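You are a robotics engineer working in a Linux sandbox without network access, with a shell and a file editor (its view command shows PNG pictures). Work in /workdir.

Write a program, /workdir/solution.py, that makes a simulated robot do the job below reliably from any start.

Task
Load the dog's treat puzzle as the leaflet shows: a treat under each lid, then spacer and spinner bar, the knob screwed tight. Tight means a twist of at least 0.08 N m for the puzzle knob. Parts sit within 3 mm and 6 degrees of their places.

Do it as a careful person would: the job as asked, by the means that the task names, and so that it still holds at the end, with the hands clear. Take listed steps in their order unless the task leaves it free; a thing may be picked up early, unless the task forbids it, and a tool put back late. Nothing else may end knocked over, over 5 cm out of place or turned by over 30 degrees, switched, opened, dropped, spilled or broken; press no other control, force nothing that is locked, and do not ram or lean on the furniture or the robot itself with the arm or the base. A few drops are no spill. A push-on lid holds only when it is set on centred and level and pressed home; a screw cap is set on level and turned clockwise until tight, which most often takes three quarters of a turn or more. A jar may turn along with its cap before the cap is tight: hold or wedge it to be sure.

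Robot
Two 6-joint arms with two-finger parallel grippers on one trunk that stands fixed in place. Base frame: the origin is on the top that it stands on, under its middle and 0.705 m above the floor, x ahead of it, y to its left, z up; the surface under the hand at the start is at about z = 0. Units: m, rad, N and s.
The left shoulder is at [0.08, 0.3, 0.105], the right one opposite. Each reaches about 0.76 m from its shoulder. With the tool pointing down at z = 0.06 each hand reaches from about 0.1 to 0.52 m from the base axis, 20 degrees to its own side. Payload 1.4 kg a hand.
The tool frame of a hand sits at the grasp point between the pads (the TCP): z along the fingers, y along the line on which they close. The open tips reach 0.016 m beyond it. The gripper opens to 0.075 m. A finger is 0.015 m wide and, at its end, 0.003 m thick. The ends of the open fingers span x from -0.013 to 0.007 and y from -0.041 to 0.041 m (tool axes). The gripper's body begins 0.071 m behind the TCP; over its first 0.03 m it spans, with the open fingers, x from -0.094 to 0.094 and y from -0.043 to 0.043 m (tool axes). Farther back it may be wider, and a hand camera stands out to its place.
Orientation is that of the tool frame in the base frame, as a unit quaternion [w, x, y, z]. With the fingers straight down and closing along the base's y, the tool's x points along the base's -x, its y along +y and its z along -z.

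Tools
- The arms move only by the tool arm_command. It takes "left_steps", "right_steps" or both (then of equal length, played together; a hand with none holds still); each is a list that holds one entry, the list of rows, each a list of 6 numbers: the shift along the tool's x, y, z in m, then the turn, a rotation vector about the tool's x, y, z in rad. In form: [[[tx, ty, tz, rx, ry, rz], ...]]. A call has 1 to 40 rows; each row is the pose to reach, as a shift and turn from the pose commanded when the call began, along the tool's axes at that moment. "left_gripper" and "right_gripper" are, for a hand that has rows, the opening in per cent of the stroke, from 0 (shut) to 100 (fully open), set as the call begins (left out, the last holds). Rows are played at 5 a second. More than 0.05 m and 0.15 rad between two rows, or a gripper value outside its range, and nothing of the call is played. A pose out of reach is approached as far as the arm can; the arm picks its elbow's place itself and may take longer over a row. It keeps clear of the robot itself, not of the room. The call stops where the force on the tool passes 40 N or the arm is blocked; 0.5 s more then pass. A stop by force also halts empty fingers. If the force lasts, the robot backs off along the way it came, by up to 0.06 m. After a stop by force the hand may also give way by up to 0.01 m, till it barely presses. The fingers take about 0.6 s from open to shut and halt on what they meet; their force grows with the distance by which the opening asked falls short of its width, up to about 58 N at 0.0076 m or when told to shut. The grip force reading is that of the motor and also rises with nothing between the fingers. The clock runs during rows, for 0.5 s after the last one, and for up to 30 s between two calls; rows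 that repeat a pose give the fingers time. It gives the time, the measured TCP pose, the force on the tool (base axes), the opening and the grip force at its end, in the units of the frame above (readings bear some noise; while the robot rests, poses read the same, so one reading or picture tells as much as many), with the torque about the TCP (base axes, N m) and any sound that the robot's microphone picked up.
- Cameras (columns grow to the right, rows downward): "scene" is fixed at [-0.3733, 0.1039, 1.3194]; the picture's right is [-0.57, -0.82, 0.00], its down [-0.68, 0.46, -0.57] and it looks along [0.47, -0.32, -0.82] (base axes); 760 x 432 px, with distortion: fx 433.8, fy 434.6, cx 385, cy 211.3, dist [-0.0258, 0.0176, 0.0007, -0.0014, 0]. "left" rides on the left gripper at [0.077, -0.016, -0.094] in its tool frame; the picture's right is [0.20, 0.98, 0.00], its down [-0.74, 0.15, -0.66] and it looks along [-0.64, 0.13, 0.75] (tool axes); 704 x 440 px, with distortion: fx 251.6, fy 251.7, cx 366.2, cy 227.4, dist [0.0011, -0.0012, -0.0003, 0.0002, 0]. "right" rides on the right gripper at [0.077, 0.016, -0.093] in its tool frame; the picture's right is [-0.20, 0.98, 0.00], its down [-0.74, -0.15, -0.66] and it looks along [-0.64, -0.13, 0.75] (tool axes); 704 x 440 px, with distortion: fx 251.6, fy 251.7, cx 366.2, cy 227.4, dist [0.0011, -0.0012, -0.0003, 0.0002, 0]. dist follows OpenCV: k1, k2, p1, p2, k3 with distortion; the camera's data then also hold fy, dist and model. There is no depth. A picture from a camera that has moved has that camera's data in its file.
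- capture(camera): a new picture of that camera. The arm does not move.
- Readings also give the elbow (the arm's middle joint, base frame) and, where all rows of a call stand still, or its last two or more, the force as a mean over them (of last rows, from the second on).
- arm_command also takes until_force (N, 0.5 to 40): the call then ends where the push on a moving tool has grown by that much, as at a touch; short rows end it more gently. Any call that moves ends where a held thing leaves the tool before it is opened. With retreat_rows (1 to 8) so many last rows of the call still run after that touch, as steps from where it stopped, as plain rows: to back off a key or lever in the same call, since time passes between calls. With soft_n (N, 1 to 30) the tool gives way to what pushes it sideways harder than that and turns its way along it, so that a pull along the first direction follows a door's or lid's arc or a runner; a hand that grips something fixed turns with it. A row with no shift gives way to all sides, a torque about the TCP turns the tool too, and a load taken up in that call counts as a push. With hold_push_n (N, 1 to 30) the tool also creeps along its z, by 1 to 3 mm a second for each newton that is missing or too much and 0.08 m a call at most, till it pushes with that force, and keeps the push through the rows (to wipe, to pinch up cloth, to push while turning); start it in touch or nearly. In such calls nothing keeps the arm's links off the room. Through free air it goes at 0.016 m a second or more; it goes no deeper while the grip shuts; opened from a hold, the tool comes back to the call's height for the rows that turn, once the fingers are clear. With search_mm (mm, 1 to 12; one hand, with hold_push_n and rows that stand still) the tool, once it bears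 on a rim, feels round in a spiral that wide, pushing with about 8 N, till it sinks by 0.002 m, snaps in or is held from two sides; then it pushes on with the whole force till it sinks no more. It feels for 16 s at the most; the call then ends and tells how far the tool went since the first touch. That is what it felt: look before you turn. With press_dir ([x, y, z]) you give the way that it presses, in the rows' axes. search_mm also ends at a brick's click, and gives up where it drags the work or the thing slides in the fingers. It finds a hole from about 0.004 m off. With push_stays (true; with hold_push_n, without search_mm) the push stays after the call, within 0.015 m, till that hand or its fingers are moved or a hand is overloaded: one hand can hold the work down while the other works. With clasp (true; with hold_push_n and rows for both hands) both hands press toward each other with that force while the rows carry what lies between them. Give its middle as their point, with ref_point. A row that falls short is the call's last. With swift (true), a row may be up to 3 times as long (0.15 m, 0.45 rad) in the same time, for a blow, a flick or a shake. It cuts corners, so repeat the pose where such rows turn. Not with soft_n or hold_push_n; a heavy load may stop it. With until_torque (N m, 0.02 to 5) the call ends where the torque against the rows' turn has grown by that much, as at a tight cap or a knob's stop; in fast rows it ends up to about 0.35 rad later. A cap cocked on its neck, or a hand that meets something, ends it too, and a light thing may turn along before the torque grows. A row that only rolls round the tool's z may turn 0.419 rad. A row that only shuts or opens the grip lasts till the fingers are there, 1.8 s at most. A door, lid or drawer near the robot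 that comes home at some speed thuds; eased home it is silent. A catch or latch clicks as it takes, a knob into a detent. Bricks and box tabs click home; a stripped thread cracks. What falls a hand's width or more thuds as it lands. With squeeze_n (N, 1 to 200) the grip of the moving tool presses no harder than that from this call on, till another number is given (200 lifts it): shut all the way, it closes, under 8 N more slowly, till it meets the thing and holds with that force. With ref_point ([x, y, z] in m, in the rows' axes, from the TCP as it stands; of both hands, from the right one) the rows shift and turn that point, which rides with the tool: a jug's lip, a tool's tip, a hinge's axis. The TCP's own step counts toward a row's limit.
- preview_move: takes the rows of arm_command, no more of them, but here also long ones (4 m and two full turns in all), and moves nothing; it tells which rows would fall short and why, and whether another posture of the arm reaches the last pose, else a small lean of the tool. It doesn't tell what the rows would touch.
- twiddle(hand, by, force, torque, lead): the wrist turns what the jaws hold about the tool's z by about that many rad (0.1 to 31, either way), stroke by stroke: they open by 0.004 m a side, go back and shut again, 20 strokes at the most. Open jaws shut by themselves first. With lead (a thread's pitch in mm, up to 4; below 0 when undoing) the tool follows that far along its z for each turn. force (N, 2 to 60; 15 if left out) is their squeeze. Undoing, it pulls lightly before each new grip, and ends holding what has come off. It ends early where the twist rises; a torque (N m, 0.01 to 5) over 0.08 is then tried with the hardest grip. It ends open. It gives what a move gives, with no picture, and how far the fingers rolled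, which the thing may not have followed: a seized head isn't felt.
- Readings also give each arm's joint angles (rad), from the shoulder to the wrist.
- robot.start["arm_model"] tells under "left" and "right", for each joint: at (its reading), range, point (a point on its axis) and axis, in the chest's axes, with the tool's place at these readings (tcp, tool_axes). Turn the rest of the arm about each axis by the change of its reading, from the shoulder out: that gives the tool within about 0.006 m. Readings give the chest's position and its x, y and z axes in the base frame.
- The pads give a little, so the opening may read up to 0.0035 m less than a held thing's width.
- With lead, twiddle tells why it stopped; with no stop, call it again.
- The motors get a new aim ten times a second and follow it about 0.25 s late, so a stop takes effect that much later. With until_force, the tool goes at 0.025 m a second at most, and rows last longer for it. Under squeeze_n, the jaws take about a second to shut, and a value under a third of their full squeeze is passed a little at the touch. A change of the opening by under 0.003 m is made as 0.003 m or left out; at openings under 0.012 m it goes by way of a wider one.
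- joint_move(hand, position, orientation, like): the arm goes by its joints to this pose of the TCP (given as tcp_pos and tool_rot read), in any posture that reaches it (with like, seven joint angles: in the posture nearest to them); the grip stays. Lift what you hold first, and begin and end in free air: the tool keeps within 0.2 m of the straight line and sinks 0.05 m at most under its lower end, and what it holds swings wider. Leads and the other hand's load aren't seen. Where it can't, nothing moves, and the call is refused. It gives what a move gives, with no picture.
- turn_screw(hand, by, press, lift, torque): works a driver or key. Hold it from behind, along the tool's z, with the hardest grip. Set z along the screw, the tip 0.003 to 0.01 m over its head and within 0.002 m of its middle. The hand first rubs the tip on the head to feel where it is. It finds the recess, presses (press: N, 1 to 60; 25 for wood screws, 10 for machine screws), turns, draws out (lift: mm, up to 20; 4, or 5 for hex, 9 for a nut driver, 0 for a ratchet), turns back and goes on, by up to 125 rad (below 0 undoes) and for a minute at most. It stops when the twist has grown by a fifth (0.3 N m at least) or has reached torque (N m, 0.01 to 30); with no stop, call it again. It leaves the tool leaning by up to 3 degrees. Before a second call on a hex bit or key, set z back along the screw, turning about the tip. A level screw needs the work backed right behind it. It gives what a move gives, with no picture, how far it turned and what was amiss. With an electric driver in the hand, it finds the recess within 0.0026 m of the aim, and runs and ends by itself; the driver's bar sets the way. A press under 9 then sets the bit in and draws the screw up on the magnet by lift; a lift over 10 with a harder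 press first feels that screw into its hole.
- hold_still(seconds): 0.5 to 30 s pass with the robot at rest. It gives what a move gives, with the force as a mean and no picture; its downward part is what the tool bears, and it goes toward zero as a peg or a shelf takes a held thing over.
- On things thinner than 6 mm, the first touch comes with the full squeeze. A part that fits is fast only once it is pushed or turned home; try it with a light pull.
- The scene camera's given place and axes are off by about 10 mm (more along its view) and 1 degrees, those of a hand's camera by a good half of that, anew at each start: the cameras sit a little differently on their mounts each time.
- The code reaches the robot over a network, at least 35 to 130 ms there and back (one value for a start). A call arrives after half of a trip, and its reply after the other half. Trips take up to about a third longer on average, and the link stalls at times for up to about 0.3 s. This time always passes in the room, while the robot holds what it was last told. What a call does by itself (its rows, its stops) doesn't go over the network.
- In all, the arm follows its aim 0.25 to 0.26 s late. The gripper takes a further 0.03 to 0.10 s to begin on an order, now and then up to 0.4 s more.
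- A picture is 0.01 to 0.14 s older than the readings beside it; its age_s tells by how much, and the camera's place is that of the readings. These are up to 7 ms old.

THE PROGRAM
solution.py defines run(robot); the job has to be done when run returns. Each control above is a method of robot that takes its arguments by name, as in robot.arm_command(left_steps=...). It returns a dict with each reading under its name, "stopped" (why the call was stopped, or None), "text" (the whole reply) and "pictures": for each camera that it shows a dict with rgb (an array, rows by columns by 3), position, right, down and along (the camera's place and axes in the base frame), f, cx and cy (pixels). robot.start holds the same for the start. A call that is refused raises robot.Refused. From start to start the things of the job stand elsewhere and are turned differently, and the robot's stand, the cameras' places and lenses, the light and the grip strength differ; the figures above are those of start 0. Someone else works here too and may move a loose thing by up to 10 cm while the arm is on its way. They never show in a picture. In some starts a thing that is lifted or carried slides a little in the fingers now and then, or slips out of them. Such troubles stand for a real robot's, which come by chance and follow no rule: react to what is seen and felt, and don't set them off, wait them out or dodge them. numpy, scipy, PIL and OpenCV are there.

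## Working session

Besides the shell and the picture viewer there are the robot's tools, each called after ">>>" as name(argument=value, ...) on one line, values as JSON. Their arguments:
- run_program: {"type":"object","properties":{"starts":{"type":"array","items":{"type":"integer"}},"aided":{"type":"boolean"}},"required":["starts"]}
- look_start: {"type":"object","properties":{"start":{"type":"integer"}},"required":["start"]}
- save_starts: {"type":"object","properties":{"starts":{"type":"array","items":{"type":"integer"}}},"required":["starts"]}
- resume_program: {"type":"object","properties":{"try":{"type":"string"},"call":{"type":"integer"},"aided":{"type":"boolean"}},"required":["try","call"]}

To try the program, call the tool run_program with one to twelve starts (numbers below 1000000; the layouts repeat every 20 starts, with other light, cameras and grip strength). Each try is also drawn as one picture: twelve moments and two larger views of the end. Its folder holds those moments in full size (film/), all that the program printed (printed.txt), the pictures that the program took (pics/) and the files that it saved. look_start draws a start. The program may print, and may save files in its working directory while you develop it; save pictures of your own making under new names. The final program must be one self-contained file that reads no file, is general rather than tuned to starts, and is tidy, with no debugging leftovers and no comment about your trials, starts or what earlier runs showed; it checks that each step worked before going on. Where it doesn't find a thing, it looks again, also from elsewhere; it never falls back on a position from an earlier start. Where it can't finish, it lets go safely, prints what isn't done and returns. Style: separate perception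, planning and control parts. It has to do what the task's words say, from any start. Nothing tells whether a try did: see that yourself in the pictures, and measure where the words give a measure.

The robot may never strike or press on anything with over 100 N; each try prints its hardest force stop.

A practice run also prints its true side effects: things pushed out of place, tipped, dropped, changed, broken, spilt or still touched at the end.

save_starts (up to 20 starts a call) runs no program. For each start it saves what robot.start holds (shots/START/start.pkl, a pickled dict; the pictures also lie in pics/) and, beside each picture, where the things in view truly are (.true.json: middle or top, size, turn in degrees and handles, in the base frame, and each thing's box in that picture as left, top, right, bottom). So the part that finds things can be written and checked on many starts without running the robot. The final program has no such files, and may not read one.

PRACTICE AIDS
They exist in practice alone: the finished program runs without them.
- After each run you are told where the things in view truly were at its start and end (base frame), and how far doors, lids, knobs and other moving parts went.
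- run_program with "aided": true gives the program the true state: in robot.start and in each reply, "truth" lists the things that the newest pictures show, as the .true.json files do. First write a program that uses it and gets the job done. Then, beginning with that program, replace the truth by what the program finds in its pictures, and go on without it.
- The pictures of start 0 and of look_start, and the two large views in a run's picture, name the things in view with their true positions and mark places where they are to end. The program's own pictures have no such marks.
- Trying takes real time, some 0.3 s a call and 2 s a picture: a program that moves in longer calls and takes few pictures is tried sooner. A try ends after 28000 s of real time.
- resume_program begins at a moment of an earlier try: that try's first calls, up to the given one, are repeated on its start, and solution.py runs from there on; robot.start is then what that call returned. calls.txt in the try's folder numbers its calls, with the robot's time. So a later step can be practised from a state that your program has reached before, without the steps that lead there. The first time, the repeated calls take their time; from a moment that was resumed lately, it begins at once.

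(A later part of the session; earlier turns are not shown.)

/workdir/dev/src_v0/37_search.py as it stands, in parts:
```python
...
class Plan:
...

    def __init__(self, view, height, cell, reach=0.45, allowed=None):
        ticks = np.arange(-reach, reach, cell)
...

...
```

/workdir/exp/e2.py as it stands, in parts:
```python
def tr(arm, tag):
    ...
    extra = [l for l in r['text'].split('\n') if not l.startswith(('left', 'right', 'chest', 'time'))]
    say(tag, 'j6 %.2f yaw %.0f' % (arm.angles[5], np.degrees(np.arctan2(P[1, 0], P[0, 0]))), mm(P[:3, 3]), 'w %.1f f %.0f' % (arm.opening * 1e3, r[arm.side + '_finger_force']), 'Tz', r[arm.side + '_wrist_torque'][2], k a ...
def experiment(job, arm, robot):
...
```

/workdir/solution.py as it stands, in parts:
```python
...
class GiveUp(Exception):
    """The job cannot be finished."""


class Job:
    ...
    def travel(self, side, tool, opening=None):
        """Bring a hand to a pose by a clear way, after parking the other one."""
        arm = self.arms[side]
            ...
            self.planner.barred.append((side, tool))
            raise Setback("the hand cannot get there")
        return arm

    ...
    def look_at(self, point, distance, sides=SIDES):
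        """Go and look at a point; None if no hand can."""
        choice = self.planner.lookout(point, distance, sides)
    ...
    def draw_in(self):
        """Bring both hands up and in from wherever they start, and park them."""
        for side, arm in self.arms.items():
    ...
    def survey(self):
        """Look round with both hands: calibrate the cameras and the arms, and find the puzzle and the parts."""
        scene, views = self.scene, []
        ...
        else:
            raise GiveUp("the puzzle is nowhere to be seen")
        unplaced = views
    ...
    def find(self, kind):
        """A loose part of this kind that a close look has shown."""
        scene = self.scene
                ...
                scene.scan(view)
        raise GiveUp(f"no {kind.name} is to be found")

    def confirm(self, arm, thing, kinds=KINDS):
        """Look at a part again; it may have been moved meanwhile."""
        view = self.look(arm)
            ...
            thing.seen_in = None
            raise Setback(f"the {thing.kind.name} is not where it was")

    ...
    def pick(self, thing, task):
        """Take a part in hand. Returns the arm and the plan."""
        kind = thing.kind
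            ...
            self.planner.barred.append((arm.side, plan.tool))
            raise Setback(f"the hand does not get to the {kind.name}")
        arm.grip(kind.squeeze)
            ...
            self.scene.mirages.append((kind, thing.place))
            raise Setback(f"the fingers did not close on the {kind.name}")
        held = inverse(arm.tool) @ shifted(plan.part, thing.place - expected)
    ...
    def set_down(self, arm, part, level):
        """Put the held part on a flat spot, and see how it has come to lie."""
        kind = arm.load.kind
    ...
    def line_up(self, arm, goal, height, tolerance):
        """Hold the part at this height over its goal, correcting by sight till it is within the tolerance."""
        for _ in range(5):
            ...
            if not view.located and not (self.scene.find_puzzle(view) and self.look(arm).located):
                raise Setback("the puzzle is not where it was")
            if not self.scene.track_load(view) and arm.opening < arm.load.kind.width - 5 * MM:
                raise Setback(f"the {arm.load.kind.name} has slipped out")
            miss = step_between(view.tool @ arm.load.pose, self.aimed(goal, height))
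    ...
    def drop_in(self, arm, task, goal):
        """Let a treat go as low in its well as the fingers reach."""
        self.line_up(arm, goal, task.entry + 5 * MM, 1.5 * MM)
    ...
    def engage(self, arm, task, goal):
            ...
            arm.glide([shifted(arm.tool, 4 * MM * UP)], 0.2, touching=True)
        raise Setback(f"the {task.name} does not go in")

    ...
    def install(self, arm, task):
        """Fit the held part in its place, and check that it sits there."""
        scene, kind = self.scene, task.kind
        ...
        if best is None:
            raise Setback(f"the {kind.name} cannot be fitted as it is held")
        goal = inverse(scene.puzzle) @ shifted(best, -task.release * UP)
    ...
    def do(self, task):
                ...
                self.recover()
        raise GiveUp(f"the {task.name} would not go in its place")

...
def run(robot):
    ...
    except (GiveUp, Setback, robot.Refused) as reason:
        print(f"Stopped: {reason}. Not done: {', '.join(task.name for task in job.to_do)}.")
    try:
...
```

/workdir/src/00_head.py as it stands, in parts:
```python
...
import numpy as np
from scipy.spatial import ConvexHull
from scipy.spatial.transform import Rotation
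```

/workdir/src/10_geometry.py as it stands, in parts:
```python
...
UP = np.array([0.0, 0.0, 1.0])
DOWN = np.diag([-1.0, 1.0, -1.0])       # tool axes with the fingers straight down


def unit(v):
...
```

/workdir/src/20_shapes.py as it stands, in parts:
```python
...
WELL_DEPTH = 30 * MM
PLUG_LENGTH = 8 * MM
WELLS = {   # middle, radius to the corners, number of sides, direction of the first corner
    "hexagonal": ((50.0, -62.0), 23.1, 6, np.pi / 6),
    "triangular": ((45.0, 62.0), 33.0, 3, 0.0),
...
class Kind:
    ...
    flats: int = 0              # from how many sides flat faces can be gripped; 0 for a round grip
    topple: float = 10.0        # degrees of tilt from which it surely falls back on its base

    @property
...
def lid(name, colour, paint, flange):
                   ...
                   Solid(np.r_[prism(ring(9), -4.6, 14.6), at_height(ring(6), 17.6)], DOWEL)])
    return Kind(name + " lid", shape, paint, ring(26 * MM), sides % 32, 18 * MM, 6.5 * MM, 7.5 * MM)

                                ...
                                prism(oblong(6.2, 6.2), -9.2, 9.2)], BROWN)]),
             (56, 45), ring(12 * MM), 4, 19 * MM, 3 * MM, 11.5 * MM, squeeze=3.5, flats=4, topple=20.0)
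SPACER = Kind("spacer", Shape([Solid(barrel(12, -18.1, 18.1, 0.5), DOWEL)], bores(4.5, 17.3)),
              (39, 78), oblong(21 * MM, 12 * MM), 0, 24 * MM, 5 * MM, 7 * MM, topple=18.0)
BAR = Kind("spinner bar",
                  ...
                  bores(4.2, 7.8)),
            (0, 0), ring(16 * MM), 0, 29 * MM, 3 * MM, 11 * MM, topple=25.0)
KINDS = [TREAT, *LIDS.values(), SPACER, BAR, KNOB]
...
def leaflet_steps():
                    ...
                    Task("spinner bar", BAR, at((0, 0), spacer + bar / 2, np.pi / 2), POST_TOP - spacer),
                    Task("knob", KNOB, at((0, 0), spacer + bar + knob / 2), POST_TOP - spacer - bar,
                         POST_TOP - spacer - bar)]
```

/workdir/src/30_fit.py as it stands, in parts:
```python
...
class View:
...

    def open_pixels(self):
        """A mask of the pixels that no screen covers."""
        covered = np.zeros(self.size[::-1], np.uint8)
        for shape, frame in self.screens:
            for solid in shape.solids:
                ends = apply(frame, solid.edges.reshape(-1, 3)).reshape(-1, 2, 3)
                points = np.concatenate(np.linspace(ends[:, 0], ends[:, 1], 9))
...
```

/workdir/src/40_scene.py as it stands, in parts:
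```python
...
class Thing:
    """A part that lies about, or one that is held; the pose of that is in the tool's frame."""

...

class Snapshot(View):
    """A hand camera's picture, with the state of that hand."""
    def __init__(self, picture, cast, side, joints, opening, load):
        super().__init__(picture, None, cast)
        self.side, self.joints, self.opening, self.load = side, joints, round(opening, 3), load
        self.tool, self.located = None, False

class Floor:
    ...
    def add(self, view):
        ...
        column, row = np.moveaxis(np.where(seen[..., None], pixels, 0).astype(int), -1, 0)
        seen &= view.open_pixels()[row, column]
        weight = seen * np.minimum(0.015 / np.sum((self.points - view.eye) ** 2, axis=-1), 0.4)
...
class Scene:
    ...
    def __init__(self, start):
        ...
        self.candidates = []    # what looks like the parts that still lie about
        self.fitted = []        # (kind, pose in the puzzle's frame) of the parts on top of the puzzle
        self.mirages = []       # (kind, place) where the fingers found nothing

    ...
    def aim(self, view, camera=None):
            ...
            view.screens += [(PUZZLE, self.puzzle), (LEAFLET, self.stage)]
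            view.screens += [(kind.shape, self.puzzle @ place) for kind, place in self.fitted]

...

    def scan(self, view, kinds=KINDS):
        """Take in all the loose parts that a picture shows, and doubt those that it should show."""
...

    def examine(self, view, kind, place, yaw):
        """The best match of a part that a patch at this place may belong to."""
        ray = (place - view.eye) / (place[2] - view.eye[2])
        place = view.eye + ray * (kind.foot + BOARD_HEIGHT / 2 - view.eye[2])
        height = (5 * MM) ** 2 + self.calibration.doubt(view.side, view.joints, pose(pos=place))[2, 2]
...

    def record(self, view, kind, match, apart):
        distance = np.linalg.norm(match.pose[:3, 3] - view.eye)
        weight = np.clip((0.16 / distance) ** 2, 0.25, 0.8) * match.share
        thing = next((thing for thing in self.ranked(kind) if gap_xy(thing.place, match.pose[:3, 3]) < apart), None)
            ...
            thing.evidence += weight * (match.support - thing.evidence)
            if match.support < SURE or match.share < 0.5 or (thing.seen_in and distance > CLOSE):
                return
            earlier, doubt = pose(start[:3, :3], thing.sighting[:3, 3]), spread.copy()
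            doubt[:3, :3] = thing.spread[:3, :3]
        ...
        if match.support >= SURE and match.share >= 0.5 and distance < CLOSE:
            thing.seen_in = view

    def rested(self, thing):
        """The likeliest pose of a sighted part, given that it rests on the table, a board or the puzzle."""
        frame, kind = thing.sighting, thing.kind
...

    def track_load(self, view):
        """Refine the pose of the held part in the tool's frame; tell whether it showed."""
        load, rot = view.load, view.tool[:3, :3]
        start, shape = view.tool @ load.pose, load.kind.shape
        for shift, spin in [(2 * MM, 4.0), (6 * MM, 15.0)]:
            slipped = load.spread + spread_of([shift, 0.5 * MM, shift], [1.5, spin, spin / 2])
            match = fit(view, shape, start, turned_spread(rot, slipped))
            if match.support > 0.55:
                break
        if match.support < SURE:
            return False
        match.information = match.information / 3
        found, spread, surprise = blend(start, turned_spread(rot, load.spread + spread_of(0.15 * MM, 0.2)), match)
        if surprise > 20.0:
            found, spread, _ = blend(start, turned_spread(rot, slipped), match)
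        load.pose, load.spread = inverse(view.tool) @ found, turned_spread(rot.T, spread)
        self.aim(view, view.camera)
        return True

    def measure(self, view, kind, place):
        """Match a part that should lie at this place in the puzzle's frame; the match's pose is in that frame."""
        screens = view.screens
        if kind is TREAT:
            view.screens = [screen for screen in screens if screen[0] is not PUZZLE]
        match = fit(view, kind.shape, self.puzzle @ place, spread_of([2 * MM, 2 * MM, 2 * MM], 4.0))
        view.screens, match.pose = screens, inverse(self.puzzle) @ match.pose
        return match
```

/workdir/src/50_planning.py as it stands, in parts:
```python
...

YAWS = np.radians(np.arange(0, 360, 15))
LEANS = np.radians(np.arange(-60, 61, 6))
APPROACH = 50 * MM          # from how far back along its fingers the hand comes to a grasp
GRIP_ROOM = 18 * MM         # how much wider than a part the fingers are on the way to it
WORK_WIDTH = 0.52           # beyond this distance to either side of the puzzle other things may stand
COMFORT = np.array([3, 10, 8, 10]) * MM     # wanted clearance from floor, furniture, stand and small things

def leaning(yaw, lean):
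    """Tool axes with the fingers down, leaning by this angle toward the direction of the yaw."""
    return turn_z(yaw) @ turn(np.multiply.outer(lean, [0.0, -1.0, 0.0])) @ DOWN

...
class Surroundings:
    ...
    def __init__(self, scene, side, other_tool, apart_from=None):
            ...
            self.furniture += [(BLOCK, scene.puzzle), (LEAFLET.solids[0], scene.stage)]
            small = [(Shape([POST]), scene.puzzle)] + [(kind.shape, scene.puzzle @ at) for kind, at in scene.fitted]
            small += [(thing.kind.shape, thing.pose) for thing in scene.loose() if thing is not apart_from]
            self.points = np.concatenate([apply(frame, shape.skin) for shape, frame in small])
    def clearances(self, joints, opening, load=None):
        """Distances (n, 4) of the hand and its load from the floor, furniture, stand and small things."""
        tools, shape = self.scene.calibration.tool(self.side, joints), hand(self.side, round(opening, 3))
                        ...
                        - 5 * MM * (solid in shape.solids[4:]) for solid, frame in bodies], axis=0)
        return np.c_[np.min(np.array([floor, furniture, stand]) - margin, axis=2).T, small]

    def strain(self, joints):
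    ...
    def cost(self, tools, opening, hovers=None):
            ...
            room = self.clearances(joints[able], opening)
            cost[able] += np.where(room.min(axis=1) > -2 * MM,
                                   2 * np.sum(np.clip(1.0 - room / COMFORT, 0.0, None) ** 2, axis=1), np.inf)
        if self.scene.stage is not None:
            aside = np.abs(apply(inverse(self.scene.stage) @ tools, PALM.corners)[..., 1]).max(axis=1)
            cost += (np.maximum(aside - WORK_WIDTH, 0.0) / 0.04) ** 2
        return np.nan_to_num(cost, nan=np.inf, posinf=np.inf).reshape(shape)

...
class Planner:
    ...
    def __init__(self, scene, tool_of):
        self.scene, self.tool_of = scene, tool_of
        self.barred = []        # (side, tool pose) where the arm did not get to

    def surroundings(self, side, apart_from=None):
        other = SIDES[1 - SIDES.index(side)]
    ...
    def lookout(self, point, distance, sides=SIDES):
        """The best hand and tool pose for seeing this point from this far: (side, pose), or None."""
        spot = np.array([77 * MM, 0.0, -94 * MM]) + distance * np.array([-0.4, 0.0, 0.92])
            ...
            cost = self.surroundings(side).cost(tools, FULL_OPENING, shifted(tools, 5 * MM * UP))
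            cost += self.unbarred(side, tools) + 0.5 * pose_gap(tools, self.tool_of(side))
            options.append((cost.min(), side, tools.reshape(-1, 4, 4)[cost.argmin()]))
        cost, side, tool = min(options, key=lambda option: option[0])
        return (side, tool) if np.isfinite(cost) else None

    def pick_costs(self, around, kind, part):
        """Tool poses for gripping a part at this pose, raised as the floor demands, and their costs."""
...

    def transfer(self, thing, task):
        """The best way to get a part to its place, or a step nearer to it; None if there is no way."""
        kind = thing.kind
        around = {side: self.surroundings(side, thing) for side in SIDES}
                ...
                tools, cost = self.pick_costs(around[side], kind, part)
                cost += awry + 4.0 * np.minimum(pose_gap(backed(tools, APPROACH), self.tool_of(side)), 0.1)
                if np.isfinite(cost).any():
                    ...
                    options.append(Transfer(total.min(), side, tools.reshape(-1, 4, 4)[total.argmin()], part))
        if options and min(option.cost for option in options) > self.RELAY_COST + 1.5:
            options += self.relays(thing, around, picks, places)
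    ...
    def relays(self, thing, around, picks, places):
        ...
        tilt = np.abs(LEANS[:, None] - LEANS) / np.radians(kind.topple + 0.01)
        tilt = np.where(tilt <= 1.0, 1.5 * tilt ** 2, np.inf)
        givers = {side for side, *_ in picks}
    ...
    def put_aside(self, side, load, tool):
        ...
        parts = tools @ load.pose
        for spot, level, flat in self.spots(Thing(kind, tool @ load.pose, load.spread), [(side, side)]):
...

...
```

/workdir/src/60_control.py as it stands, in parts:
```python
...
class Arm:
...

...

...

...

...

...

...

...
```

View /workdir/view/a.png

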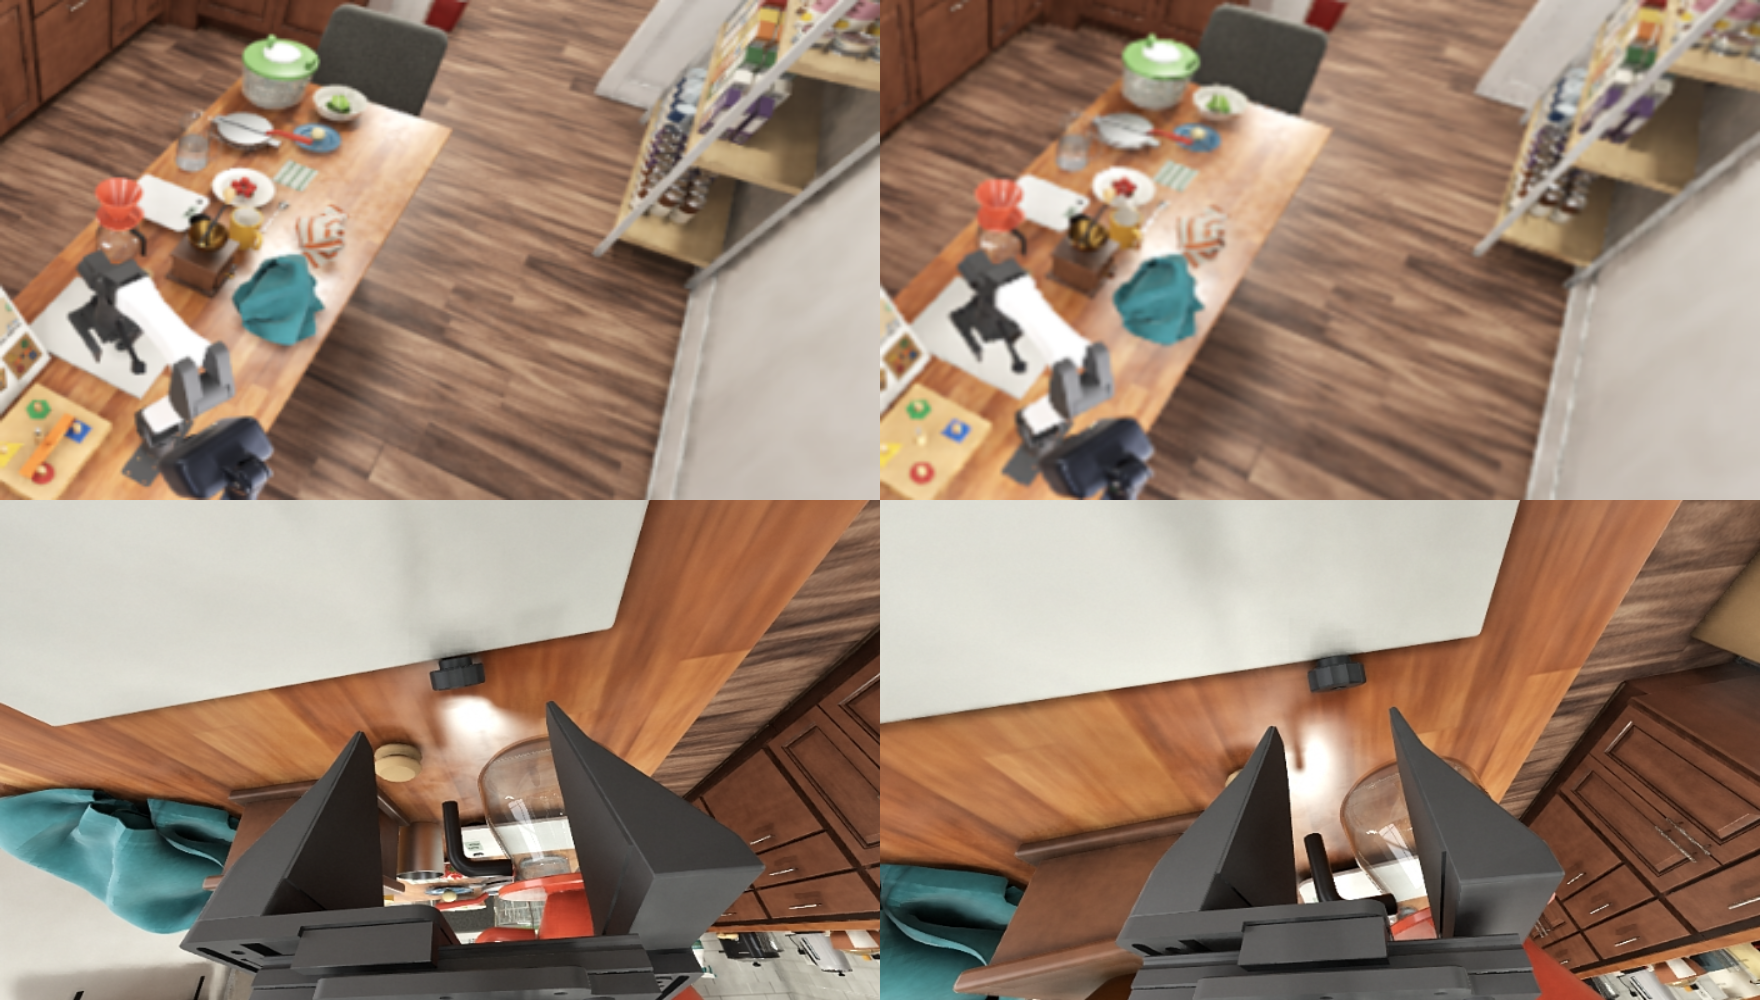

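```bash
cd /workdir && cp -r src /tmp/src_before_ctx7 && python - <<'E'
def sub(p,a,b):
    s=open(p).read(); assert s.count(a)==1,(p,a,s.count(a)); open(p,'w').write(s.replace(a,b))
def cut(p,a,b,new):
    s=open(p).read(); assert s.count(a)==1,(p,a,s.count(a)); i=s.index(a); j=len(s) if b is None else s.index(b,i); open(p,'w').write(s[:i]+new+s[j:])
# ---- shapes
P='src/20_shapes.py'
sub(P,"""    topple: float = 10.0        # degrees of tilt from which it surely falls back on its base
""","""    topple: float = 18.0        # degrees of tilt with which it may be set down
    misjudged: tuple = (3 * MM, 1.5)    # how far a picture may be wrong about its distance and tilt (degrees)
""")
sub(P,"""sides % 32, 18 * MM, 6.5 * MM, 7.5 * MM)""","""sides % 32, 18 * MM, 6.5 * MM, 7.5 * MM,
                misjudged=(1.2 * MM, 1.0))""")
sub(P,"flats=4, topple=20.0","flats=4, topple=30.0")
sub(P,"7 * MM, topple=18.0","7 * MM, topple=30.0")
sub(P,"11 * MM, topple=25.0)","11 * MM, topple=50.0, misjudged=(3 * MM, 5.0))")
sub(P,"PLUG_LENGTH = 8 * MM\n","PLUG_LENGTH = 8 * MM\nTHREAD_LENGTH = 7.5 * MM    # how far the knob has to be screwed down\n")
sub(P,"""POST_TOP - spacer - bar,
                         POST_TOP - spacer - bar)]""","""POST_TOP - spacer - bar,
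                         THREAD_LENGTH)]""")
# ---- view
P='src/30_fit.py'
sub(P,'''    def open_pixels(self):
        """A mask of the pixels that no screen covers."""
        covered = np.zeros(self.size[::-1], np.uint8)
        for shape, frame in self.screens:
            for solid in shape.solids:
''','''    def open_pixels(self, own=None):
        """A mask of the pixels that no screen covers, other than this shape."""
        covered = np.zeros(self.size[::-1], np.uint8)
        for shape, frame in self.screens:
            for solid in shape.solids * (shape is not own):
''')
P='src/37_search.py'
sub(P,"reach=0.45, allowed=None):","reach=0.45, allowed=None, own=None):")
sub(P,"view.open_pixels()[row","view.open_pixels(own)[row")
# ---- scene
P='src/40_scene.py'
sub(P,'''    """A part that lies about, or one that is held; the pose of that is in the tool's frame."""''','''    """A part that lies about."""''')
sub(P,'''class Snapshot(View):''','''class Load:
    """A held part. A Kalman filter tracks its pose in the tool's frame, and how far pictures misjudge that."""

    CREEP = spread_of(0.1 * MM, 0.15)
    SLIDE = spread_of([2 * MM, 0.3 * MM, 3 * MM], [1.0, 8.0, 2.0])
    SEEN = np.c_[np.eye(6), np.eye(6)]

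    def __init__(self, kind, held, tilt, eye):
        sight, (depth, skew) = unit(held[:3, 3] - eye), kind.misjudged
        bias = turned_spread(held[:3, :3], spread_of(0.15 * MM, [skew, skew, 0.5]))
        bias[:3, :3] += depth ** 2 * np.outer(sight, sight)
        grasped = turned_spread(held[:3, :3], spread_of(0.0, [tilt, tilt, 10.0])) + spread_of([MM, 0.4 * MM, MM], 0.0)
        self.kind, self.pose, self.bias = kind, held, np.zeros(6)
        self.spread, self.noise = block_diag(grasped, bias), bias / 4 + spread_of(0.1 * MM, 0.3)

    @property
    def apparent(self):
        """The pose that a picture should show, and its covariance."""
        return nudged(self.pose, self.bias), self.SEEN @ self.spread @ self.SEEN.T + self.noise

    def weight(self, slope, information):
        return np.linalg.solve(np.eye(len(slope)) + information @ slope @ self.spread @ slope.T, information)

    def update(self, slope, information, step):
        gain = self.spread @ slope.T @ self.weight(slope, information)
        change, self.spread = gain @ step, self.spread - gain @ slope @ self.spread
        self.pose, self.bias = nudged(self.pose, change[:6]), self.bias + change[6:]

    def seen(self, frame, information):
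        """Take in a picture's match; one that surprises means that the part has slid."""
        step = step_between(self.apparent[0], frame)
        information = np.linalg.solve(np.eye(6) + information @ self.noise, information)
        self.spread[:6, :6] += self.CREEP
        if step @ self.weight(self.SEEN, information) @ step > 16.0:
            self.spread[:6, :6] += self.SLIDE
        self.update(self.SEEN, information, step)

    def felt(self, up, rise):
        """Take in a touch which shows the part to be this much higher; up is in the tool's axes."""
        self.update(np.r_[up, np.zeros(9)][None], np.array([[(0.7 * MM) ** -2]]), np.array([rise]))


class Snapshot(View):''')
sub('src/00_head.py',"from scipy.spatial import ConvexHull","from scipy.linalg import block_diag\nfrom scipy.spatial import ConvexHull")
sub(P,"""        self.side, self.joints, self.opening, self.load = side, joints, round(opening, 3), load
""","""        self.side, self.joints, self.load = side, joints, load
        self.opening = FULL_OPENING if opening > FULL_OPENING - 1 * MM else round(opening, 3)
""")
sub(P,"""        self.fitted = []        # (kind, pose in the puzzle's frame) of the parts on top of the puzzle
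""","""        self.fitted = {}        # by kind, the poses in the puzzle's frame of the parts on top of it
        self.filled = []        # the places in that frame of the treats in the wells
""")
sub(P,"for kind, place in self.fitted]","for kind, place in self.fitted.items()]")
cut(P,"    def scan(self","    def follow(self",'''    def bare_top(self, points):
        inside = self.over_puzzle(points)
        for place in self.filled:
            inside &= gap_xy(points, (self.puzzle @ place)[:3, 3]) > 35 * MM
        return inside

    def scan(self, view, kinds=KINDS, on_puzzle=False):
        """Take in the loose parts that a picture shows round the puzzle or on it; doubt those that it should show."""
        self.floor.add(view)
        level, allowed, own = ((PUZZLE_HEIGHT, self.bare_top, PUZZLE) if on_puzzle
                               else (BOARD_HEIGHT / 2, self.searchable, None))
        plan = Plan(view, level + 13.5 * MM, 3 * MM, allowed=allowed, own=own)
        for kind in [kind for kind in kinds if self.missing[kind]]:
            known = [thing for thing in self.ranked(kind) if view.shows(thing.place[None])[0]]
            matches = [self.follow(view, thing) for thing in known]
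            matches += [self.examine(view, kind, place, yaw, level)
                        for place, yaw in guess_parts(plan, kind, self.missing[kind] + 2)]
            apart, shown = max(0.8 * kind.width, 0.7 * np.abs(kind.patch).max()), []
            taken = [spot for other, spot in self.mirages if other is kind]
            for match in sorted(matches, key=lambda match: -match.support * np.sqrt(match.share)):
                if all(gap_xy(match.pose[:3, 3], spot) > apart for spot in taken):
                    taken.append(match.pose[:3, 3])
                    shown.append(self.record(view, kind, match, apart))
            for thing in known:
                thing.evidence *= 1.0 if thing in shown else 0.6
        self.candidates = [thing for thing in self.candidates if thing.evidence > 0.15]

''')
sub(P,"def examine(self, view, kind, place, yaw):","def examine(self, view, kind, place, yaw, level):")
sub(P,"(kind.foot + BOARD_HEIGHT / 2 - view.eye[2])","(kind.foot + level - view.eye[2])")
sub(P,"""    def record(self, view, kind, match, apart):
""","""    def record(self, view, kind, match, apart):
        \"\"\"Add a match to what is known of the part at that place, and return that part.\"\"\"
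""")
sub(P,"""distance > CLOSE):
                return
""","""distance > CLOSE):
                return thing
""")
sub(P,"""            thing.seen_in = view

""","""            thing.seen_in = view
        return thing

""")
cut(P,"    def track_load(self",None,'''    def track_load(self, view):
        """Refine the pose of the held part from a picture; tell whether it showed."""
        load, rot = view.load, view.tool[:3, :3]
        start, spread = load.apparent
        start, shape = view.tool @ start, load.kind.shape
        match = fit(view, shape, start, turned_spread(rot, spread + Load.SLIDE / 2))
        if match.support < 0.55:
            wider = fit(view, shape, start, turned_spread(rot, spread + 5 * Load.SLIDE))
            match = wider if wider.support > match.support + 0.08 else match
        if match.support < SURE:
            return False
        load.seen(inverse(view.tool) @ match.pose, turned_spread(rot.T, match.information))
        self.aim(view, view.camera)
        return True

    def measure(self, view, kind, place, spin=4.0):
        """Match a part that should lie at this place in the puzzle's frame; the match's pose is in that frame."""
        match = fit(view, kind.shape, self.puzzle @ place, spread_of([2 * MM, 2 * MM, 3 * MM], [4.0, 4.0, spin]))
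        match.pose = inverse(self.puzzle) @ match.pose
        return match

    def shows_treat(self, view, task):
        """Whether a treat is to be seen through the mouth of the task's well."""
        points = task.place[:3, 3] + at_height(np.mgrid[-30:30, -30:30].reshape(2, -1).T * MM, TREAT.foot)
        eye = apply(inverse(self.puzzle), [view.eye])[0]
        mouth = points + (eye - points) * points[:, 2:] / (points[:, 2:] - eye[2])
        inside = np.maximum(task.cavity.distance(points), task.cavity.distance(mouth)) < -1 * MM
        points = apply(self.puzzle, points)
        treat = BROWN.likeness(view.colours(view.project(points))) > 0.7
        return np.sum(treat & inside & view.shows(points, PUZZLE)) > 100

    def shows_in_place(self, view, task):
        """Whether a picture shows the task's treat or lid in its place."""
        if task.kind is TREAT:
            return self.shows_treat(view, task)
        match = self.measure(view, task.kind, task.place)
        shift, spin = step_between(task.place, match.pose).reshape(2, 3)
        return (match.support > 0.5 and match.share > 0.3 and np.hypot(*shift[:2]) < 2.5 * MM and shift[2] < 3 * MM
                and np.linalg.norm(spin[:3 if task.kind.turns else 2]) < np.radians(5.0))

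    def bar_yaw(self, view, task):
        """By how much the bar on the post is turned out of its place; None if the picture does not tell."""
        best = self.measure(view, BAR, self.fitted[BAR])
        if best.support < 0.55:
            matches = [self.measure(view, BAR, pose(turn_z(yaw)) @ task.place, 8.0) for yaw in YAWS[:len(YAWS) // 2]]
            best = max([best] + matches, key=lambda match: match.support)
        if best.support < SURE or best.share < 0.3:
            return None
        yaw = wrap(yaw_of(best.pose) - yaw_of(task.place), np.pi)
        self.fitted[BAR] = pose(turn_z(yaw)) @ task.place
        return yaw

    def knob_height(self, view, task):
        """How far the knob on the post stands above its seat; None if the picture does not tell."""
        match = max((self.measure(view, KNOB, pose(turn_z(yaw)) @ self.fitted[KNOB], 8.0) for yaw in YAWS[:2]),
                    key=lambda match: match.support)
        if match.support < SURE or match.share < 0.3:
            return None
        middle = match.pose[:3, 3]
        sight = middle - apply(inverse(self.puzzle), [view.eye])[0]
        height = middle[2] - sight[2] * (middle[:2] @ sight[:2]) / (sight[:2] @ sight[:2]) - task.place[2, 3]
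        self.fitted[KNOB] = shifted(task.place, np.clip(height, 0.0, task.entry) * UP)
        return height
''')
sub('src/10_geometry.py',"# tool axes with the fingers straight down\n","# tool axes with the fingers straight down\nYAWS = np.radians(np.arange(0, 360, 15))\n")
# ---- planning
P='src/50_planning.py'
sub(P,"YAWS = np.radians(np.arange(0, 360, 15))\nLEANS = np.radians(np.arange(-60, 61, 6))","LEANS = np.radians(np.arange(-78, 79, 6))")
cut(P,"WORK_WIDTH = 0.52","\n\ndef leaning",'''WORK_WIDTH = 0.55           # beyond this distance to either side of the puzzle other things may stand
CLUTTER_HEIGHT = 0.22       # how tall those may be
COMFORT = np.array([3, 10, 8, 10, 15]) * MM     # wanted clearance from floor, furniture, stand, small things, clutter
''')
sub(P,"""            small = [(Shape([POST]), scene.puzzle)] + [(kind.shape, scene.puzzle @ at) for kind, at in scene.fitted]
""","""            small = [(kind.shape, scene.puzzle @ at) for kind, at in scene.fitted.items()]
            small += [(Shape([POST]), scene.puzzle)]
""")
sub(P,"Distances (n, 4) of the hand and its load from the floor, furniture, stand and small things.","Distances (n, 5) of the hand and its load from the floor, furniture, stand, small things and clutter.")
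sub(P,"""        return np.c_[np.min(np.array([floor, furniture, stand]) - margin, axis=2).T, small]
""","""        aside = 0.0 if self.scene.stage is None else np.abs(apply(inverse(self.scene.stage), true)[..., 1])
        clutter = np.maximum(WORK_WIDTH - aside, true[..., 2] - CLUTTER_HEIGHT).min(axis=1)
        return np.c_[np.min(np.array([floor, furniture, stand]) - margin, axis=2).T, small, clutter]
""")
sub(P,"np.where(room.min(axis=1) > -2 * MM,","np.where(room[:, :4].min(axis=1) > -2 * MM,")
cut(P,"        if self.scene.stage is not None:\n            aside = np.abs","        return np.nan_to_num(cost","")
sub(P,"""        self.barred = []        # (side, tool pose) where the arm did not get to
""","""        self.barred = []        # (side, tool pose) where the arm did not get to
        self.lookouts = []      # tool poses from which a hand has looked for something
""")
sub(P,'''from this far: (side, pose), or None."""''','''from this far, in a new way: (side, pose), or None."""''')
sub(P,"""+ 0.5 * pose_gap(tools, self.tool_of(side))
""","""+ 0.5 * pose_gap(tools, self.tool_of(side))
            cost += sum(2.0 * np.exp(-(pose_gap(tools, tool) / 0.08) ** 2) for tool in self.lookouts)
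""")
sub(P,"""        return (side, tool) if np.isfinite(cost) else None

    def pick_costs""","""        if not np.isfinite(cost):
            return None
        self.lookouts.append(tool)
        return side, tool

    def pick_costs""")
sub(P,'''    def transfer(self, thing, task):
        """The best way to get a part to its place, or a step nearer to it; None if there is no way."""
''','''    def transfer(self, thing, task, inertia=1.0):
        """The best way to get a part to its place, or a step nearer to it; None if there is no way.

        The inertia makes grasps cheaper over which a hand already hovers."""
''')
sub(P,"cost += awry + 4.0 * np.minimum(pose_gap(backed(tools, APPROACH), self.tool_of(side)), 0.1)",
      "cost += awry + inertia * (np.minimum(pose_gap(backed(tools, APPROACH), self.tool_of(side)) / 0.08, 1.0) - 1.0)")
sub(P,"inertia=1.0","inertia=0.4")
sub(P,"if options and min(option.cost for option in options) > self.RELAY_COST + 1.5:","if options and min(option.cost for option in options) > self.RELAY_COST + 1.0:")
sub(P,"np.where(tilt <= 1.0, 1.5 * tilt ** 2, np.inf)","np.where(tilt <= 1.0, 5.0 * tilt ** 2, np.inf)")
sub(P,"Thing(kind, tool @ load.pose, load.spread)","Thing(kind, tool @ load.pose, None)")
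sub(P,"[0.03, 0.0, -0.012, 0.0]","[0.03, 0.0, -0.012, 0.0, 0.0]")
sub(P,'''    def route(self''','''    def spin(self, bar, goal):
        """The hand, and its grasp in the bar's frame, for turning the bar on the post to this goal; or None."""
        grips = np.concatenate([shifted(grasps(BAR)[::len(YAWS) // 2], [x, 0.0, 0.0]) for x in (-0.042, 0.042)])
        options = []
        for side in SIDES:
            around = self.surroundings(side)
            cost = around.cost(bar @ grips, BAR.width + GRIP_ROOM, backed(bar @ grips, APPROACH))
            cost += around.strain(self.scene.calibration.joints(side, goal @ grips)) + self.unbarred(side, bar @ grips)
            options.append((cost.min(), side, grips.reshape(-1, 4, 4)[cost.argmin()]))
        cost, side, grip = min(options, key=lambda option: option[0])
        return (side, grip) if np.isfinite(cost) else None

    def stroke(self, side, knob):
        """The tool poses of the longest clockwise stroke that this hand can make with the knob, and their cost."""
        tools = knob @ grasps(KNOB)[:, len(LEANS) // 2]
        cost = self.surroundings(side).cost(shifted(tools, 5 * MM * UP), KNOB.width + GRIP_ROOM)
        roll = self.scene.calibration.joints(side, tools)[:, 5]
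        order = (np.argmin(np.nan_to_num(np.abs(roll), nan=9.0)) + np.arange(9, -10, -1)) % len(YAWS)
        able = np.isfinite(cost[order]) & (roll[order] > -1.9) & (roll[order] < 1.72)
        order = max(np.split(order, np.nonzero(np.diff(able))[0] + 1), key=lambda run: np.isin(run, order[able]).sum())
        return tools[order], cost[order].mean() + 50.0 / len(order)

    def route(self''')
# ---- arm
P='src/60_control.py'
sub(P,"""# smaller moves are not worth making
""","""# smaller moves are not worth making
    RUN_UP = np.array([11.0, 4.0, 4.0, 4.0, 6.0, 8.0]) * 1e-3       # enough to take up friction and play
""")
sub(P,"""        self.command = None                 # the pose that the robot was last told, if that is known
""","""        self.command = self.model.forward(self.angles)      # the pose that the robot was last told
        self.goal = self.angles                             # the joint angles that this was meant to give
""")
sub(P,"""        self.load = None
        self.cast""","""        self.offset = np.zeros(6)           # how far beyond a pose the joints must aim to settle at it
        self.load = None
        self.cast""")
sub(P,"""            self.command = None
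            raise""","""            self.command, self.goal = self.model.forward(self.angles), self.joints
            raise""")
sub(P,"""        self.command = tool
        try:
            self.take(self.robot.joint_move(hand=self.side, position=tool[:3, 3].tolist(), orientation=[w, x, y, z],
                                            like=list(self.reply[self.side + "_joint angles"])))
        except self.robot.Refused:
            pass
""","""        try:
            reply = self.robot.joint_move(hand=self.side, position=tool[:3, 3].tolist(), orientation=[w, x, y, z],
                                          like=list(self.reply[self.side + "_joint angles"]))
        except self.robot.Refused:
            return
        self.command = tool
        self.take(reply)
""")
sub(P,"""        if self.command is None:
            self.command = self.model.forward(self.angles + self.leads.mean(axis=0))
""","")
cut(P,"    def follow(self","    def reach(self",'''    def drive(self, start, rows, **options):
        """Play rows of joint angles, leading each joint by as much as it trails. Returns the way that each last ran."""
        path = np.vstack([start, rows])
        ways = np.sign(np.diff(path, axis=0)) * (np.ptp(path, axis=0) > self.DEAD_BAND)
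        sag, plays = self.leads.mean(axis=0), np.where(ways == 0, self.play, ways * self.PLAY)
        commands = rows + plays + sag + ways * (self.leads[1] - sag)
        if len(rows) > 3:
            self.play, self.angles = plays[-3], self.joints + plays[-3]
        self.goal = rows[-1]
        self.send(np.vstack([commands, commands[-1], rows[-1] + plays[-1] + sag]), **options)
        self.play = np.where(np.ptp(path, axis=0) > 0.01, plays[-1], self.play)
        return ways[-1]

    def follow(self, path, pace=1.0, touching=False, **options):
        """Go through these joint waypoints. A move in free air teaches how far the joints trail."""
        path = np.vstack([self.joints, path])
        way = self.drive(path[0], self.paced(path, pace), **options)
        if not touching:
            usual = np.array([-self.FRICTION, self.FRICTION])
            self.leads = usual + (self.leads - usual) * np.exp(-np.abs(path[-1] - path[0]).max())
            short = np.clip(self.goal + way * self.PLAY - self.angles, -0.006, 0.006)
            self.leads += np.array([way < 0, way > 0]) * 0.6 * short

    def line(self, poses):
        """Joint angles along straight lines through these tool poses, as far as they are in reach."""
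        line = np.concatenate([between(a, b, 1 + int(pose_gap(a, b) / 0.01)) for a, b in zip(poses, poses[1:])])
        joints = self.calibration.joints(self.side, np.r_[poses[:1], line])
        joints = joints[np.cumsum(np.isnan(joints).any(axis=1)) == 0]
        if len(joints) < 2:
            raise Setback("the way is out of the arm's reach")
        return joints

    def glide(self, tools, pace=0.5, **options):
        """Go in straight lines through these tool poses."""
        self.follow(self.line([self.tool, *tools])[1:] - self.trim, pace, **options)

    def settle(self, tool):
        """Come down to a nearby pose with each joint running the same way every time, so that its miss repeats."""
        goal, *_, higher = self.line([tool, shifted(tool, 4 * MM * UP)]) + self.offset
        run_up = higher - goal + self.RUN_UP * np.where(higher - goal > 0.1 * self.DEAD_BAND, 1.0, -1.0)
        self.drive(self.joints, goal + np.outer([0.95, 1.0, 0.55, 0.2, 0.0], run_up))
        self.play = -np.sign(run_up) * self.PLAY

    def note_miss(self):
        """Learn from the latest picture by how much the arm has missed the pose at which it was to settle."""
        self.offset = self.goal - self.joints - self.trim

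    def descend(self, distance, pace=0.12):
        """Carry the last move on, straight down."""
        above = self.calibration.tool(self.side, self.goal - self.offset)
        line = self.line([above, shifted(above, -distance * UP)])
        self.drive(self.goal, self.paced(self.goal + line - line[0], pace))

    def twist(self, tools, torque):
        """Turn the hand through these poses; tell whether it has met this much torque on the way."""
        try:
            self.glide(tools, 1.0, touching=True, until_torque=torque)
        except Setback:
            if "torque" not in (self.reply["stopped"] or ""):
                raise
            return True
        return False

''')
sub(P,'''    def note(self, angles):''','''    @property
    def holds(self):
        return self.load is not None and self.opening > self.load.kind.width - 6 * MM

    def note(self, angles):''')
E
cat > src/70_job.py <<'E'


# ----------------------------------------------------------------------------
# Control: the job
# ----------------------------------------------------------------------------

class GiveUp(Exception):
    """The job cannot be finished."""


class Job:
    ATTEMPTS = 10
    STROKES = 20
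    TIGHT = 0.12            # N m: the least twist that the knob is given, with a margin over the 0.08 asked
    HOVER = 13 * MM         # how high over its entry a part is first brought
    # Stations (azimuth, radius, height, lean) from which each hand first looks round, and further ones.
    SURVEY = [(70, 0.22, 0.24, 28), (15, 0.22, 0.24, 28), (-40, 0.22, 0.24, 28),
              (-45, 0.15, 0.14, 4), (15, 0.15, 0.14, 4), (75, 0.15, 0.14, 4)]
    SECOND_SURVEY = [(40, 0.2, 0.26, 34), (-12, 0.2, 0.26, 34), (-62, 0.2, 0.26, 34), (-20, 0.2, 0.18, 12)]

    def __init__(self, robot):
        self.robot, self.scene = robot, Scene(robot.start)
        self.arms = {side: Arm(robot, self.scene.calibration, side) for side in SIDES}
        self.planner = Planner(self.scene, lambda side: self.arms[side].tool)
        self.steps = leaflet_steps()
        self.to_do = list(self.steps)
        self.busy = None        # the arm that is not parked
        self.upset = False      # whether that arm has yet to recover from a setback
        self.view = None        # the latest picture
        self.source = None      # the tool's pose at the latest grasp
        self.last_seen = {}     # where each kind of part was last had to do with
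        self.strayed = set()    # the kinds of which one has ended up somewhere else than intended

    # Getting about

    def travel(self, side, tool, opening=None):
        """Bring a hand to a pose by a clear way, after parking the other one."""
        arm = self.arms[side]
        if self.busy not in (None, arm):
            self.park()
        self.busy, arm.trim = arm, np.zeros(6)
        goal = self.scene.calibration.joints(side, tool)
        path = None if np.isnan(goal).any() else self.planner.route(
            side, arm.joints, goal, max(arm.opening, opening or 0.0), arm.load)
        if path is not None:
            arm.follow(path, 0.75 if arm.load else 1.0, **({} if opening is None else arm.fingers(opening)))
        if path is None or pose_gap(arm.tool, tool) > 0.015:
            self.planner.barred.append((side, tool))
            raise Setback("the hand cannot get there")
        return arm

    def park(self):
        self.travel(self.busy.side, self.planner.parked(self.busy.side), FULL_OPENING)
        self.busy = None

    def look(self, arm):
        """Take a picture, and see in it where the hand and what it holds truly are."""
        view = self.view = arm.snapshot()
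        view.located = self.scene.locate(view)
        arm.trust(view)
        if arm.load and not (arm.holds and self.scene.track_load(view)) and not arm.holds:
            raise Setback(f"the {arm.load.kind.name} has slipped out")
        return view

    def look_at(self, point, distance, sides=SIDES):
        """Go and look at a point; None if no hand can."""
        choice = self.planner.lookout(point, distance, sides)
        return choice and self.look(self.travel(*choice, FULL_OPENING))

    def views_of(self, task):
        """The latest picture and, as far as they are asked for, others of the task's place."""
        yield self.view
        for distance in (0.17, 0.2):
            view = self.look_at((self.scene.puzzle @ task.place)[:3, 3], distance)
            if view:
                yield view

    # Finding things

    def draw_in(self):
        """Bring both hands up and in from wherever they start, and park them."""
        for side, arm in self.arms.items():
            x, y, _ = arm.tool[:3, 3] - arm.model.base
            azimuth = np.degrees(np.arctan2(y if side == "left" else -y, x))
            poses = [self.planner.station(side, azimuth, 0.25, 0.2, 20), self.planner.parked(side)]
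            arm.sync()
            arm.follow(self.scene.calibration.joints(side, np.array(poses)))

    def look_round(self, side, stations):
        """Pictures from those of the stations that the hand can get to."""
        views = []
        for station in stations:
            try:
                views.append(self.travel(side, self.planner.station(side, *station), FULL_OPENING).snapshot())
            except Setback:
                self.recover()
        return views

    def survey(self):
        """Look round with both hands: calibrate the cameras and the arms, and find the puzzle and the parts."""
        scene, views = self.scene, []
        for stations in (self.SURVEY, self.SECOND_SURVEY):
            for side in SIDES[::-1]:
                new = self.look_round(side, stations)
                views += new
                for view in new:
                    view.cast = self.arms[side].cast = colour_cast(new)
                    scene.learn_seat(view)
            if any(scene.find_puzzle(view) for view in sorted(views, key=lambda view: abs(view.eye[1]))):
                break
        else:
            raise GiveUp("the puzzle is nowhere to be seen")
        unplaced = views
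        for _ in range(2):
            unplaced = [view for view in unplaced if not scene.locate(view)]
        for side in SIDES:
            if sum(view.side == side for view in views if view not in unplaced) < 2:
                self.look_at(scene.puzzle[:3, 3], 0.3, [side])
        scene.stage = scene.puzzle
        for view in views:
            scene.aim(view)
            scene.floor.add(view)
        for view in views:
            scene.scan(view)

    def find(self, kind):
        """A loose part of this kind that a close look has shown."""
        scene, last = self.scene, self.last_seen.get(kind, self.scene.puzzle[:3, 3])
        grid = apply(scene.stage, at_height(np.mgrid[-0.16:0.25:0.18, -0.45:0.5:0.18].reshape(2, -1).T, -0.02))
        grid = [np.r_[last[:2], 0.02]] * 2 + sorted(grid, key=lambda point: gap_xy(point, last))
        while grid:
            things = [thing for thing in scene.ranked(kind) if thing.looks < 3 and thing.evidence > 0.25]
            for thing in things[:scene.missing[kind]]:
                if thing.seen_in and thing.evidence > SURE:
                    return thing
            worthwhile = [thing for thing in things if thing.evidence > 0.25 + 0.05 * thing.looks
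                          + 0.1 * (gap_xy(thing.place, last) > 0.15 and kind in self.strayed and len(grid) > 18)]
            if worthwhile:
                worthwhile[0].looks += 1
                view = self.look_at(worthwhile[0].place, 0.15 + 0.02 * worthwhile[0].looks)
            else:
                view = self.look_at(grid.pop(0), 0.27)
            if view:
                scene.scan(view)
                if kind in self.strayed and view.located:
                    scene.scan(view, [kind], on_puzzle=True)
        raise GiveUp(f"no {kind.name} is to be found")

    def confirm(self, arm, thing, kinds=KINDS):
        """Look at a part again; it may have been moved meanwhile."""
        view = self.look(arm)
        self.scene.scan(view, kinds)
        if thing.seen_in is not view:
            thing.seen_in = None
            raise Setback(f"the {thing.kind.name} is not where it was")

    # Picking up and setting down

    def hover(self, thing, task):
        """Choose a grasp and hold a hand over it, till a look from there bears it out. Returns the arm and the plan."""
        for looks in range(5):
            plan = self.planner.transfer(thing, task, 0.4 * 2 ** looks)
            if plan is None:
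                thing.seen_in, thing.looks = None, thing.looks + 1
                raise Setback(f"no grasp suits the {thing.kind.name}")
            arm, above = self.arms[plan.side], backed(plan.tool, APPROACH)
            if looks and pose_gap(above, arm.tool) < 0.03:
                return arm, plan
            self.confirm(self.travel(plan.side, above, thing.kind.width + GRIP_ROOM), thing)
        raise Setback(f"the {thing.kind.name} looks different each time")

    def pick(self, thing, task):
        """Take a part in hand. Returns the arm and the plan."""
        kind, self.last_seen[thing.kind] = thing.kind, thing.place
        arm, plan = self.hover(thing, task)
        above, expected = backed(plan.tool, APPROACH), thing.place
        arm.glide([above, plan.tool] if pose_gap(above, arm.tool) > 6 * MM else [plan.tool], 0.4)
        self.confirm(arm, thing, [kind])
        tool, part = shifted([plan.tool, plan.part], thing.place - expected)
        if gap_xy(thing.place, expected) < 10 * MM:
            arm.reach(tool, 1.5 * MM, 2)
        if pose_gap(arm.tool, tool) > 8 * MM:
            self.planner.barred.append((arm.side, tool))
            raise Setback(f"the hand does not get to the {kind.name}")
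        arm.grip(kind.squeeze)
        if not -5 * MM < arm.opening - kind.width < 7 * MM:
            self.scene.misgripped(thing)
            raise Setback(f"the fingers did not close on the {kind.name}")
        self.scene.candidates.remove(thing)
        self.source, held = arm.tool, inverse(arm.tool) @ part
        held[1, 3] -= apply(held, [kind.hold * UP])[0, 1]
        eye = self.scene.calibration.seat(arm.side)[:3, 3]
        arm.load = Load(kind, held, 1.0 if tilt_of(thing.pose) < 0.03 else 5.0, eye)
        arm.glide([shifted(arm.tool, 4 * MM * UP), backed(arm.tool, APPROACH)], 0.4)
        self.look(arm)
        return arm, plan

    def release(self, arm, room, rise=3 * MM):
        """Open the fingers by this much, draw back, first straight up, and look."""
        arm.let_go(arm.opening + room)
        above = shifted(arm.tool, rise * UP)
        arm.glide([above, backed(above, APPROACH - rise)], 0.4, touching=True)
        return self.look(arm)

    def set_down(self, arm, part, level):
        """Put the held part on a flat spot, and see how it has come to lie."""
        kind = arm.load.kind
        self.last_seen[kind] = part[:3, 3]
        self.look(self.travel(arm.side, backed(part @ inverse(arm.load.pose), 0.025)))
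        arm.glide([shifted(part, -2 * MM * UP) @ inverse(arm.load.pose)], 0.2, touching=True)
        self.scene.expect(kind, pose(turn_z(yaw_of(part)), np.r_[part[:2, 3], level + kind.foot]))
        self.scene.scan(self.release(arm, GRIP_ROOM))

    # Fitting a part

    def aimed(self, goal, height):
        return shifted(self.scene.puzzle @ goal, height * UP)

    def height_over(self, arm, goal):
        return (arm.tool @ arm.load.pose)[2, 3] - self.aimed(goal, 0.0)[2, 3]

    def present(self, arm, task):
        """Bring the held part over its place. Returns the pose in the puzzle's frame that it is to get."""
        scene, kind, height = self.scene, task.kind, task.entry + self.HOVER
        for tries in range(3):
            goals = shifted(scene.puzzle @ task.place @ symmetries(kind), task.release * UP)
            best = self.planner.best_goal(arm.side, arm.load, goals, height - task.release)
            if best is None:
                raise Setback(f"the {kind.name} cannot be fitted as it is held")
            goal = inverse(scene.puzzle) @ shifted(best, -task.release * UP)
            view = self.look(self.travel(arm.side, self.aimed(goal, height) @ inverse(arm.load.pose)))
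            if view.located or tries:
                if pose_gap(arm.tool @ arm.load.pose, self.aimed(goal, height)) < 0.012:
                    arm.offset = -arm.trim
                    return goal
            elif not scene.find_puzzle(view):
                view = self.look(self.travel(arm.side, self.planner.overlook(arm.side)))
                if not view.located and not scene.find_puzzle(view):
                    break
        raise Setback("the puzzle is not where it was")

    def line_up(self, arm, goal, height, tolerance):
        """Hold the part at this height over its goal, correcting by sight till it is within the tolerance."""
        for tries in range(4):
            arm.settle(self.aimed(goal, height) @ inverse(arm.load.pose))
            self.look(arm)
            arm.note_miss()
            miss = step_between(arm.tool @ arm.load.pose, self.aimed(goal, height))
            if np.hypot(*miss[:2]) < tolerance + 0.15 * MM * tries and np.linalg.norm(miss[3:]) < 0.03:
                return

    def drop_in(self, arm, task, goal):
        """Let a treat go as low in its well as the fingers reach."""
        self.line_up(arm, goal, task.entry + 5 * MM, 1.5 * MM)
        sink = self.planner.sink(task, self.aimed(goal, task.release) @ inverse(arm.load.pose), arm.opening + 6 * MM)
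        arm.descend(self.height_over(arm, goal) - task.release + sink, 0.2)
        self.release(arm, 5 * MM, sink + 3 * MM)

    def engage(self, arm, task, goal):
        """Get a part started on the post or in its well. Returns the height to which it has been pushed."""
        depth = min(task.entry + 2 * MM, 14 * MM)
        started = task.entry - (2 * MM if task.kind is KNOB else 0.55 * depth)
        for aside in self.planner.PECKS:
            aim = shifted(goal, (inverse(self.scene.puzzle) @ arm.tool)[:3, :2] @ aside * [1, 1, 0])
            self.line_up(arm, aim, task.entry + 3.5 * MM, 0.7 * MM)
            arm.descend(self.height_over(arm, goal) - task.entry + depth)
            located, height = self.look(arm).located, self.height_over(arm, goal)
            if height < started:
                return task.entry - depth
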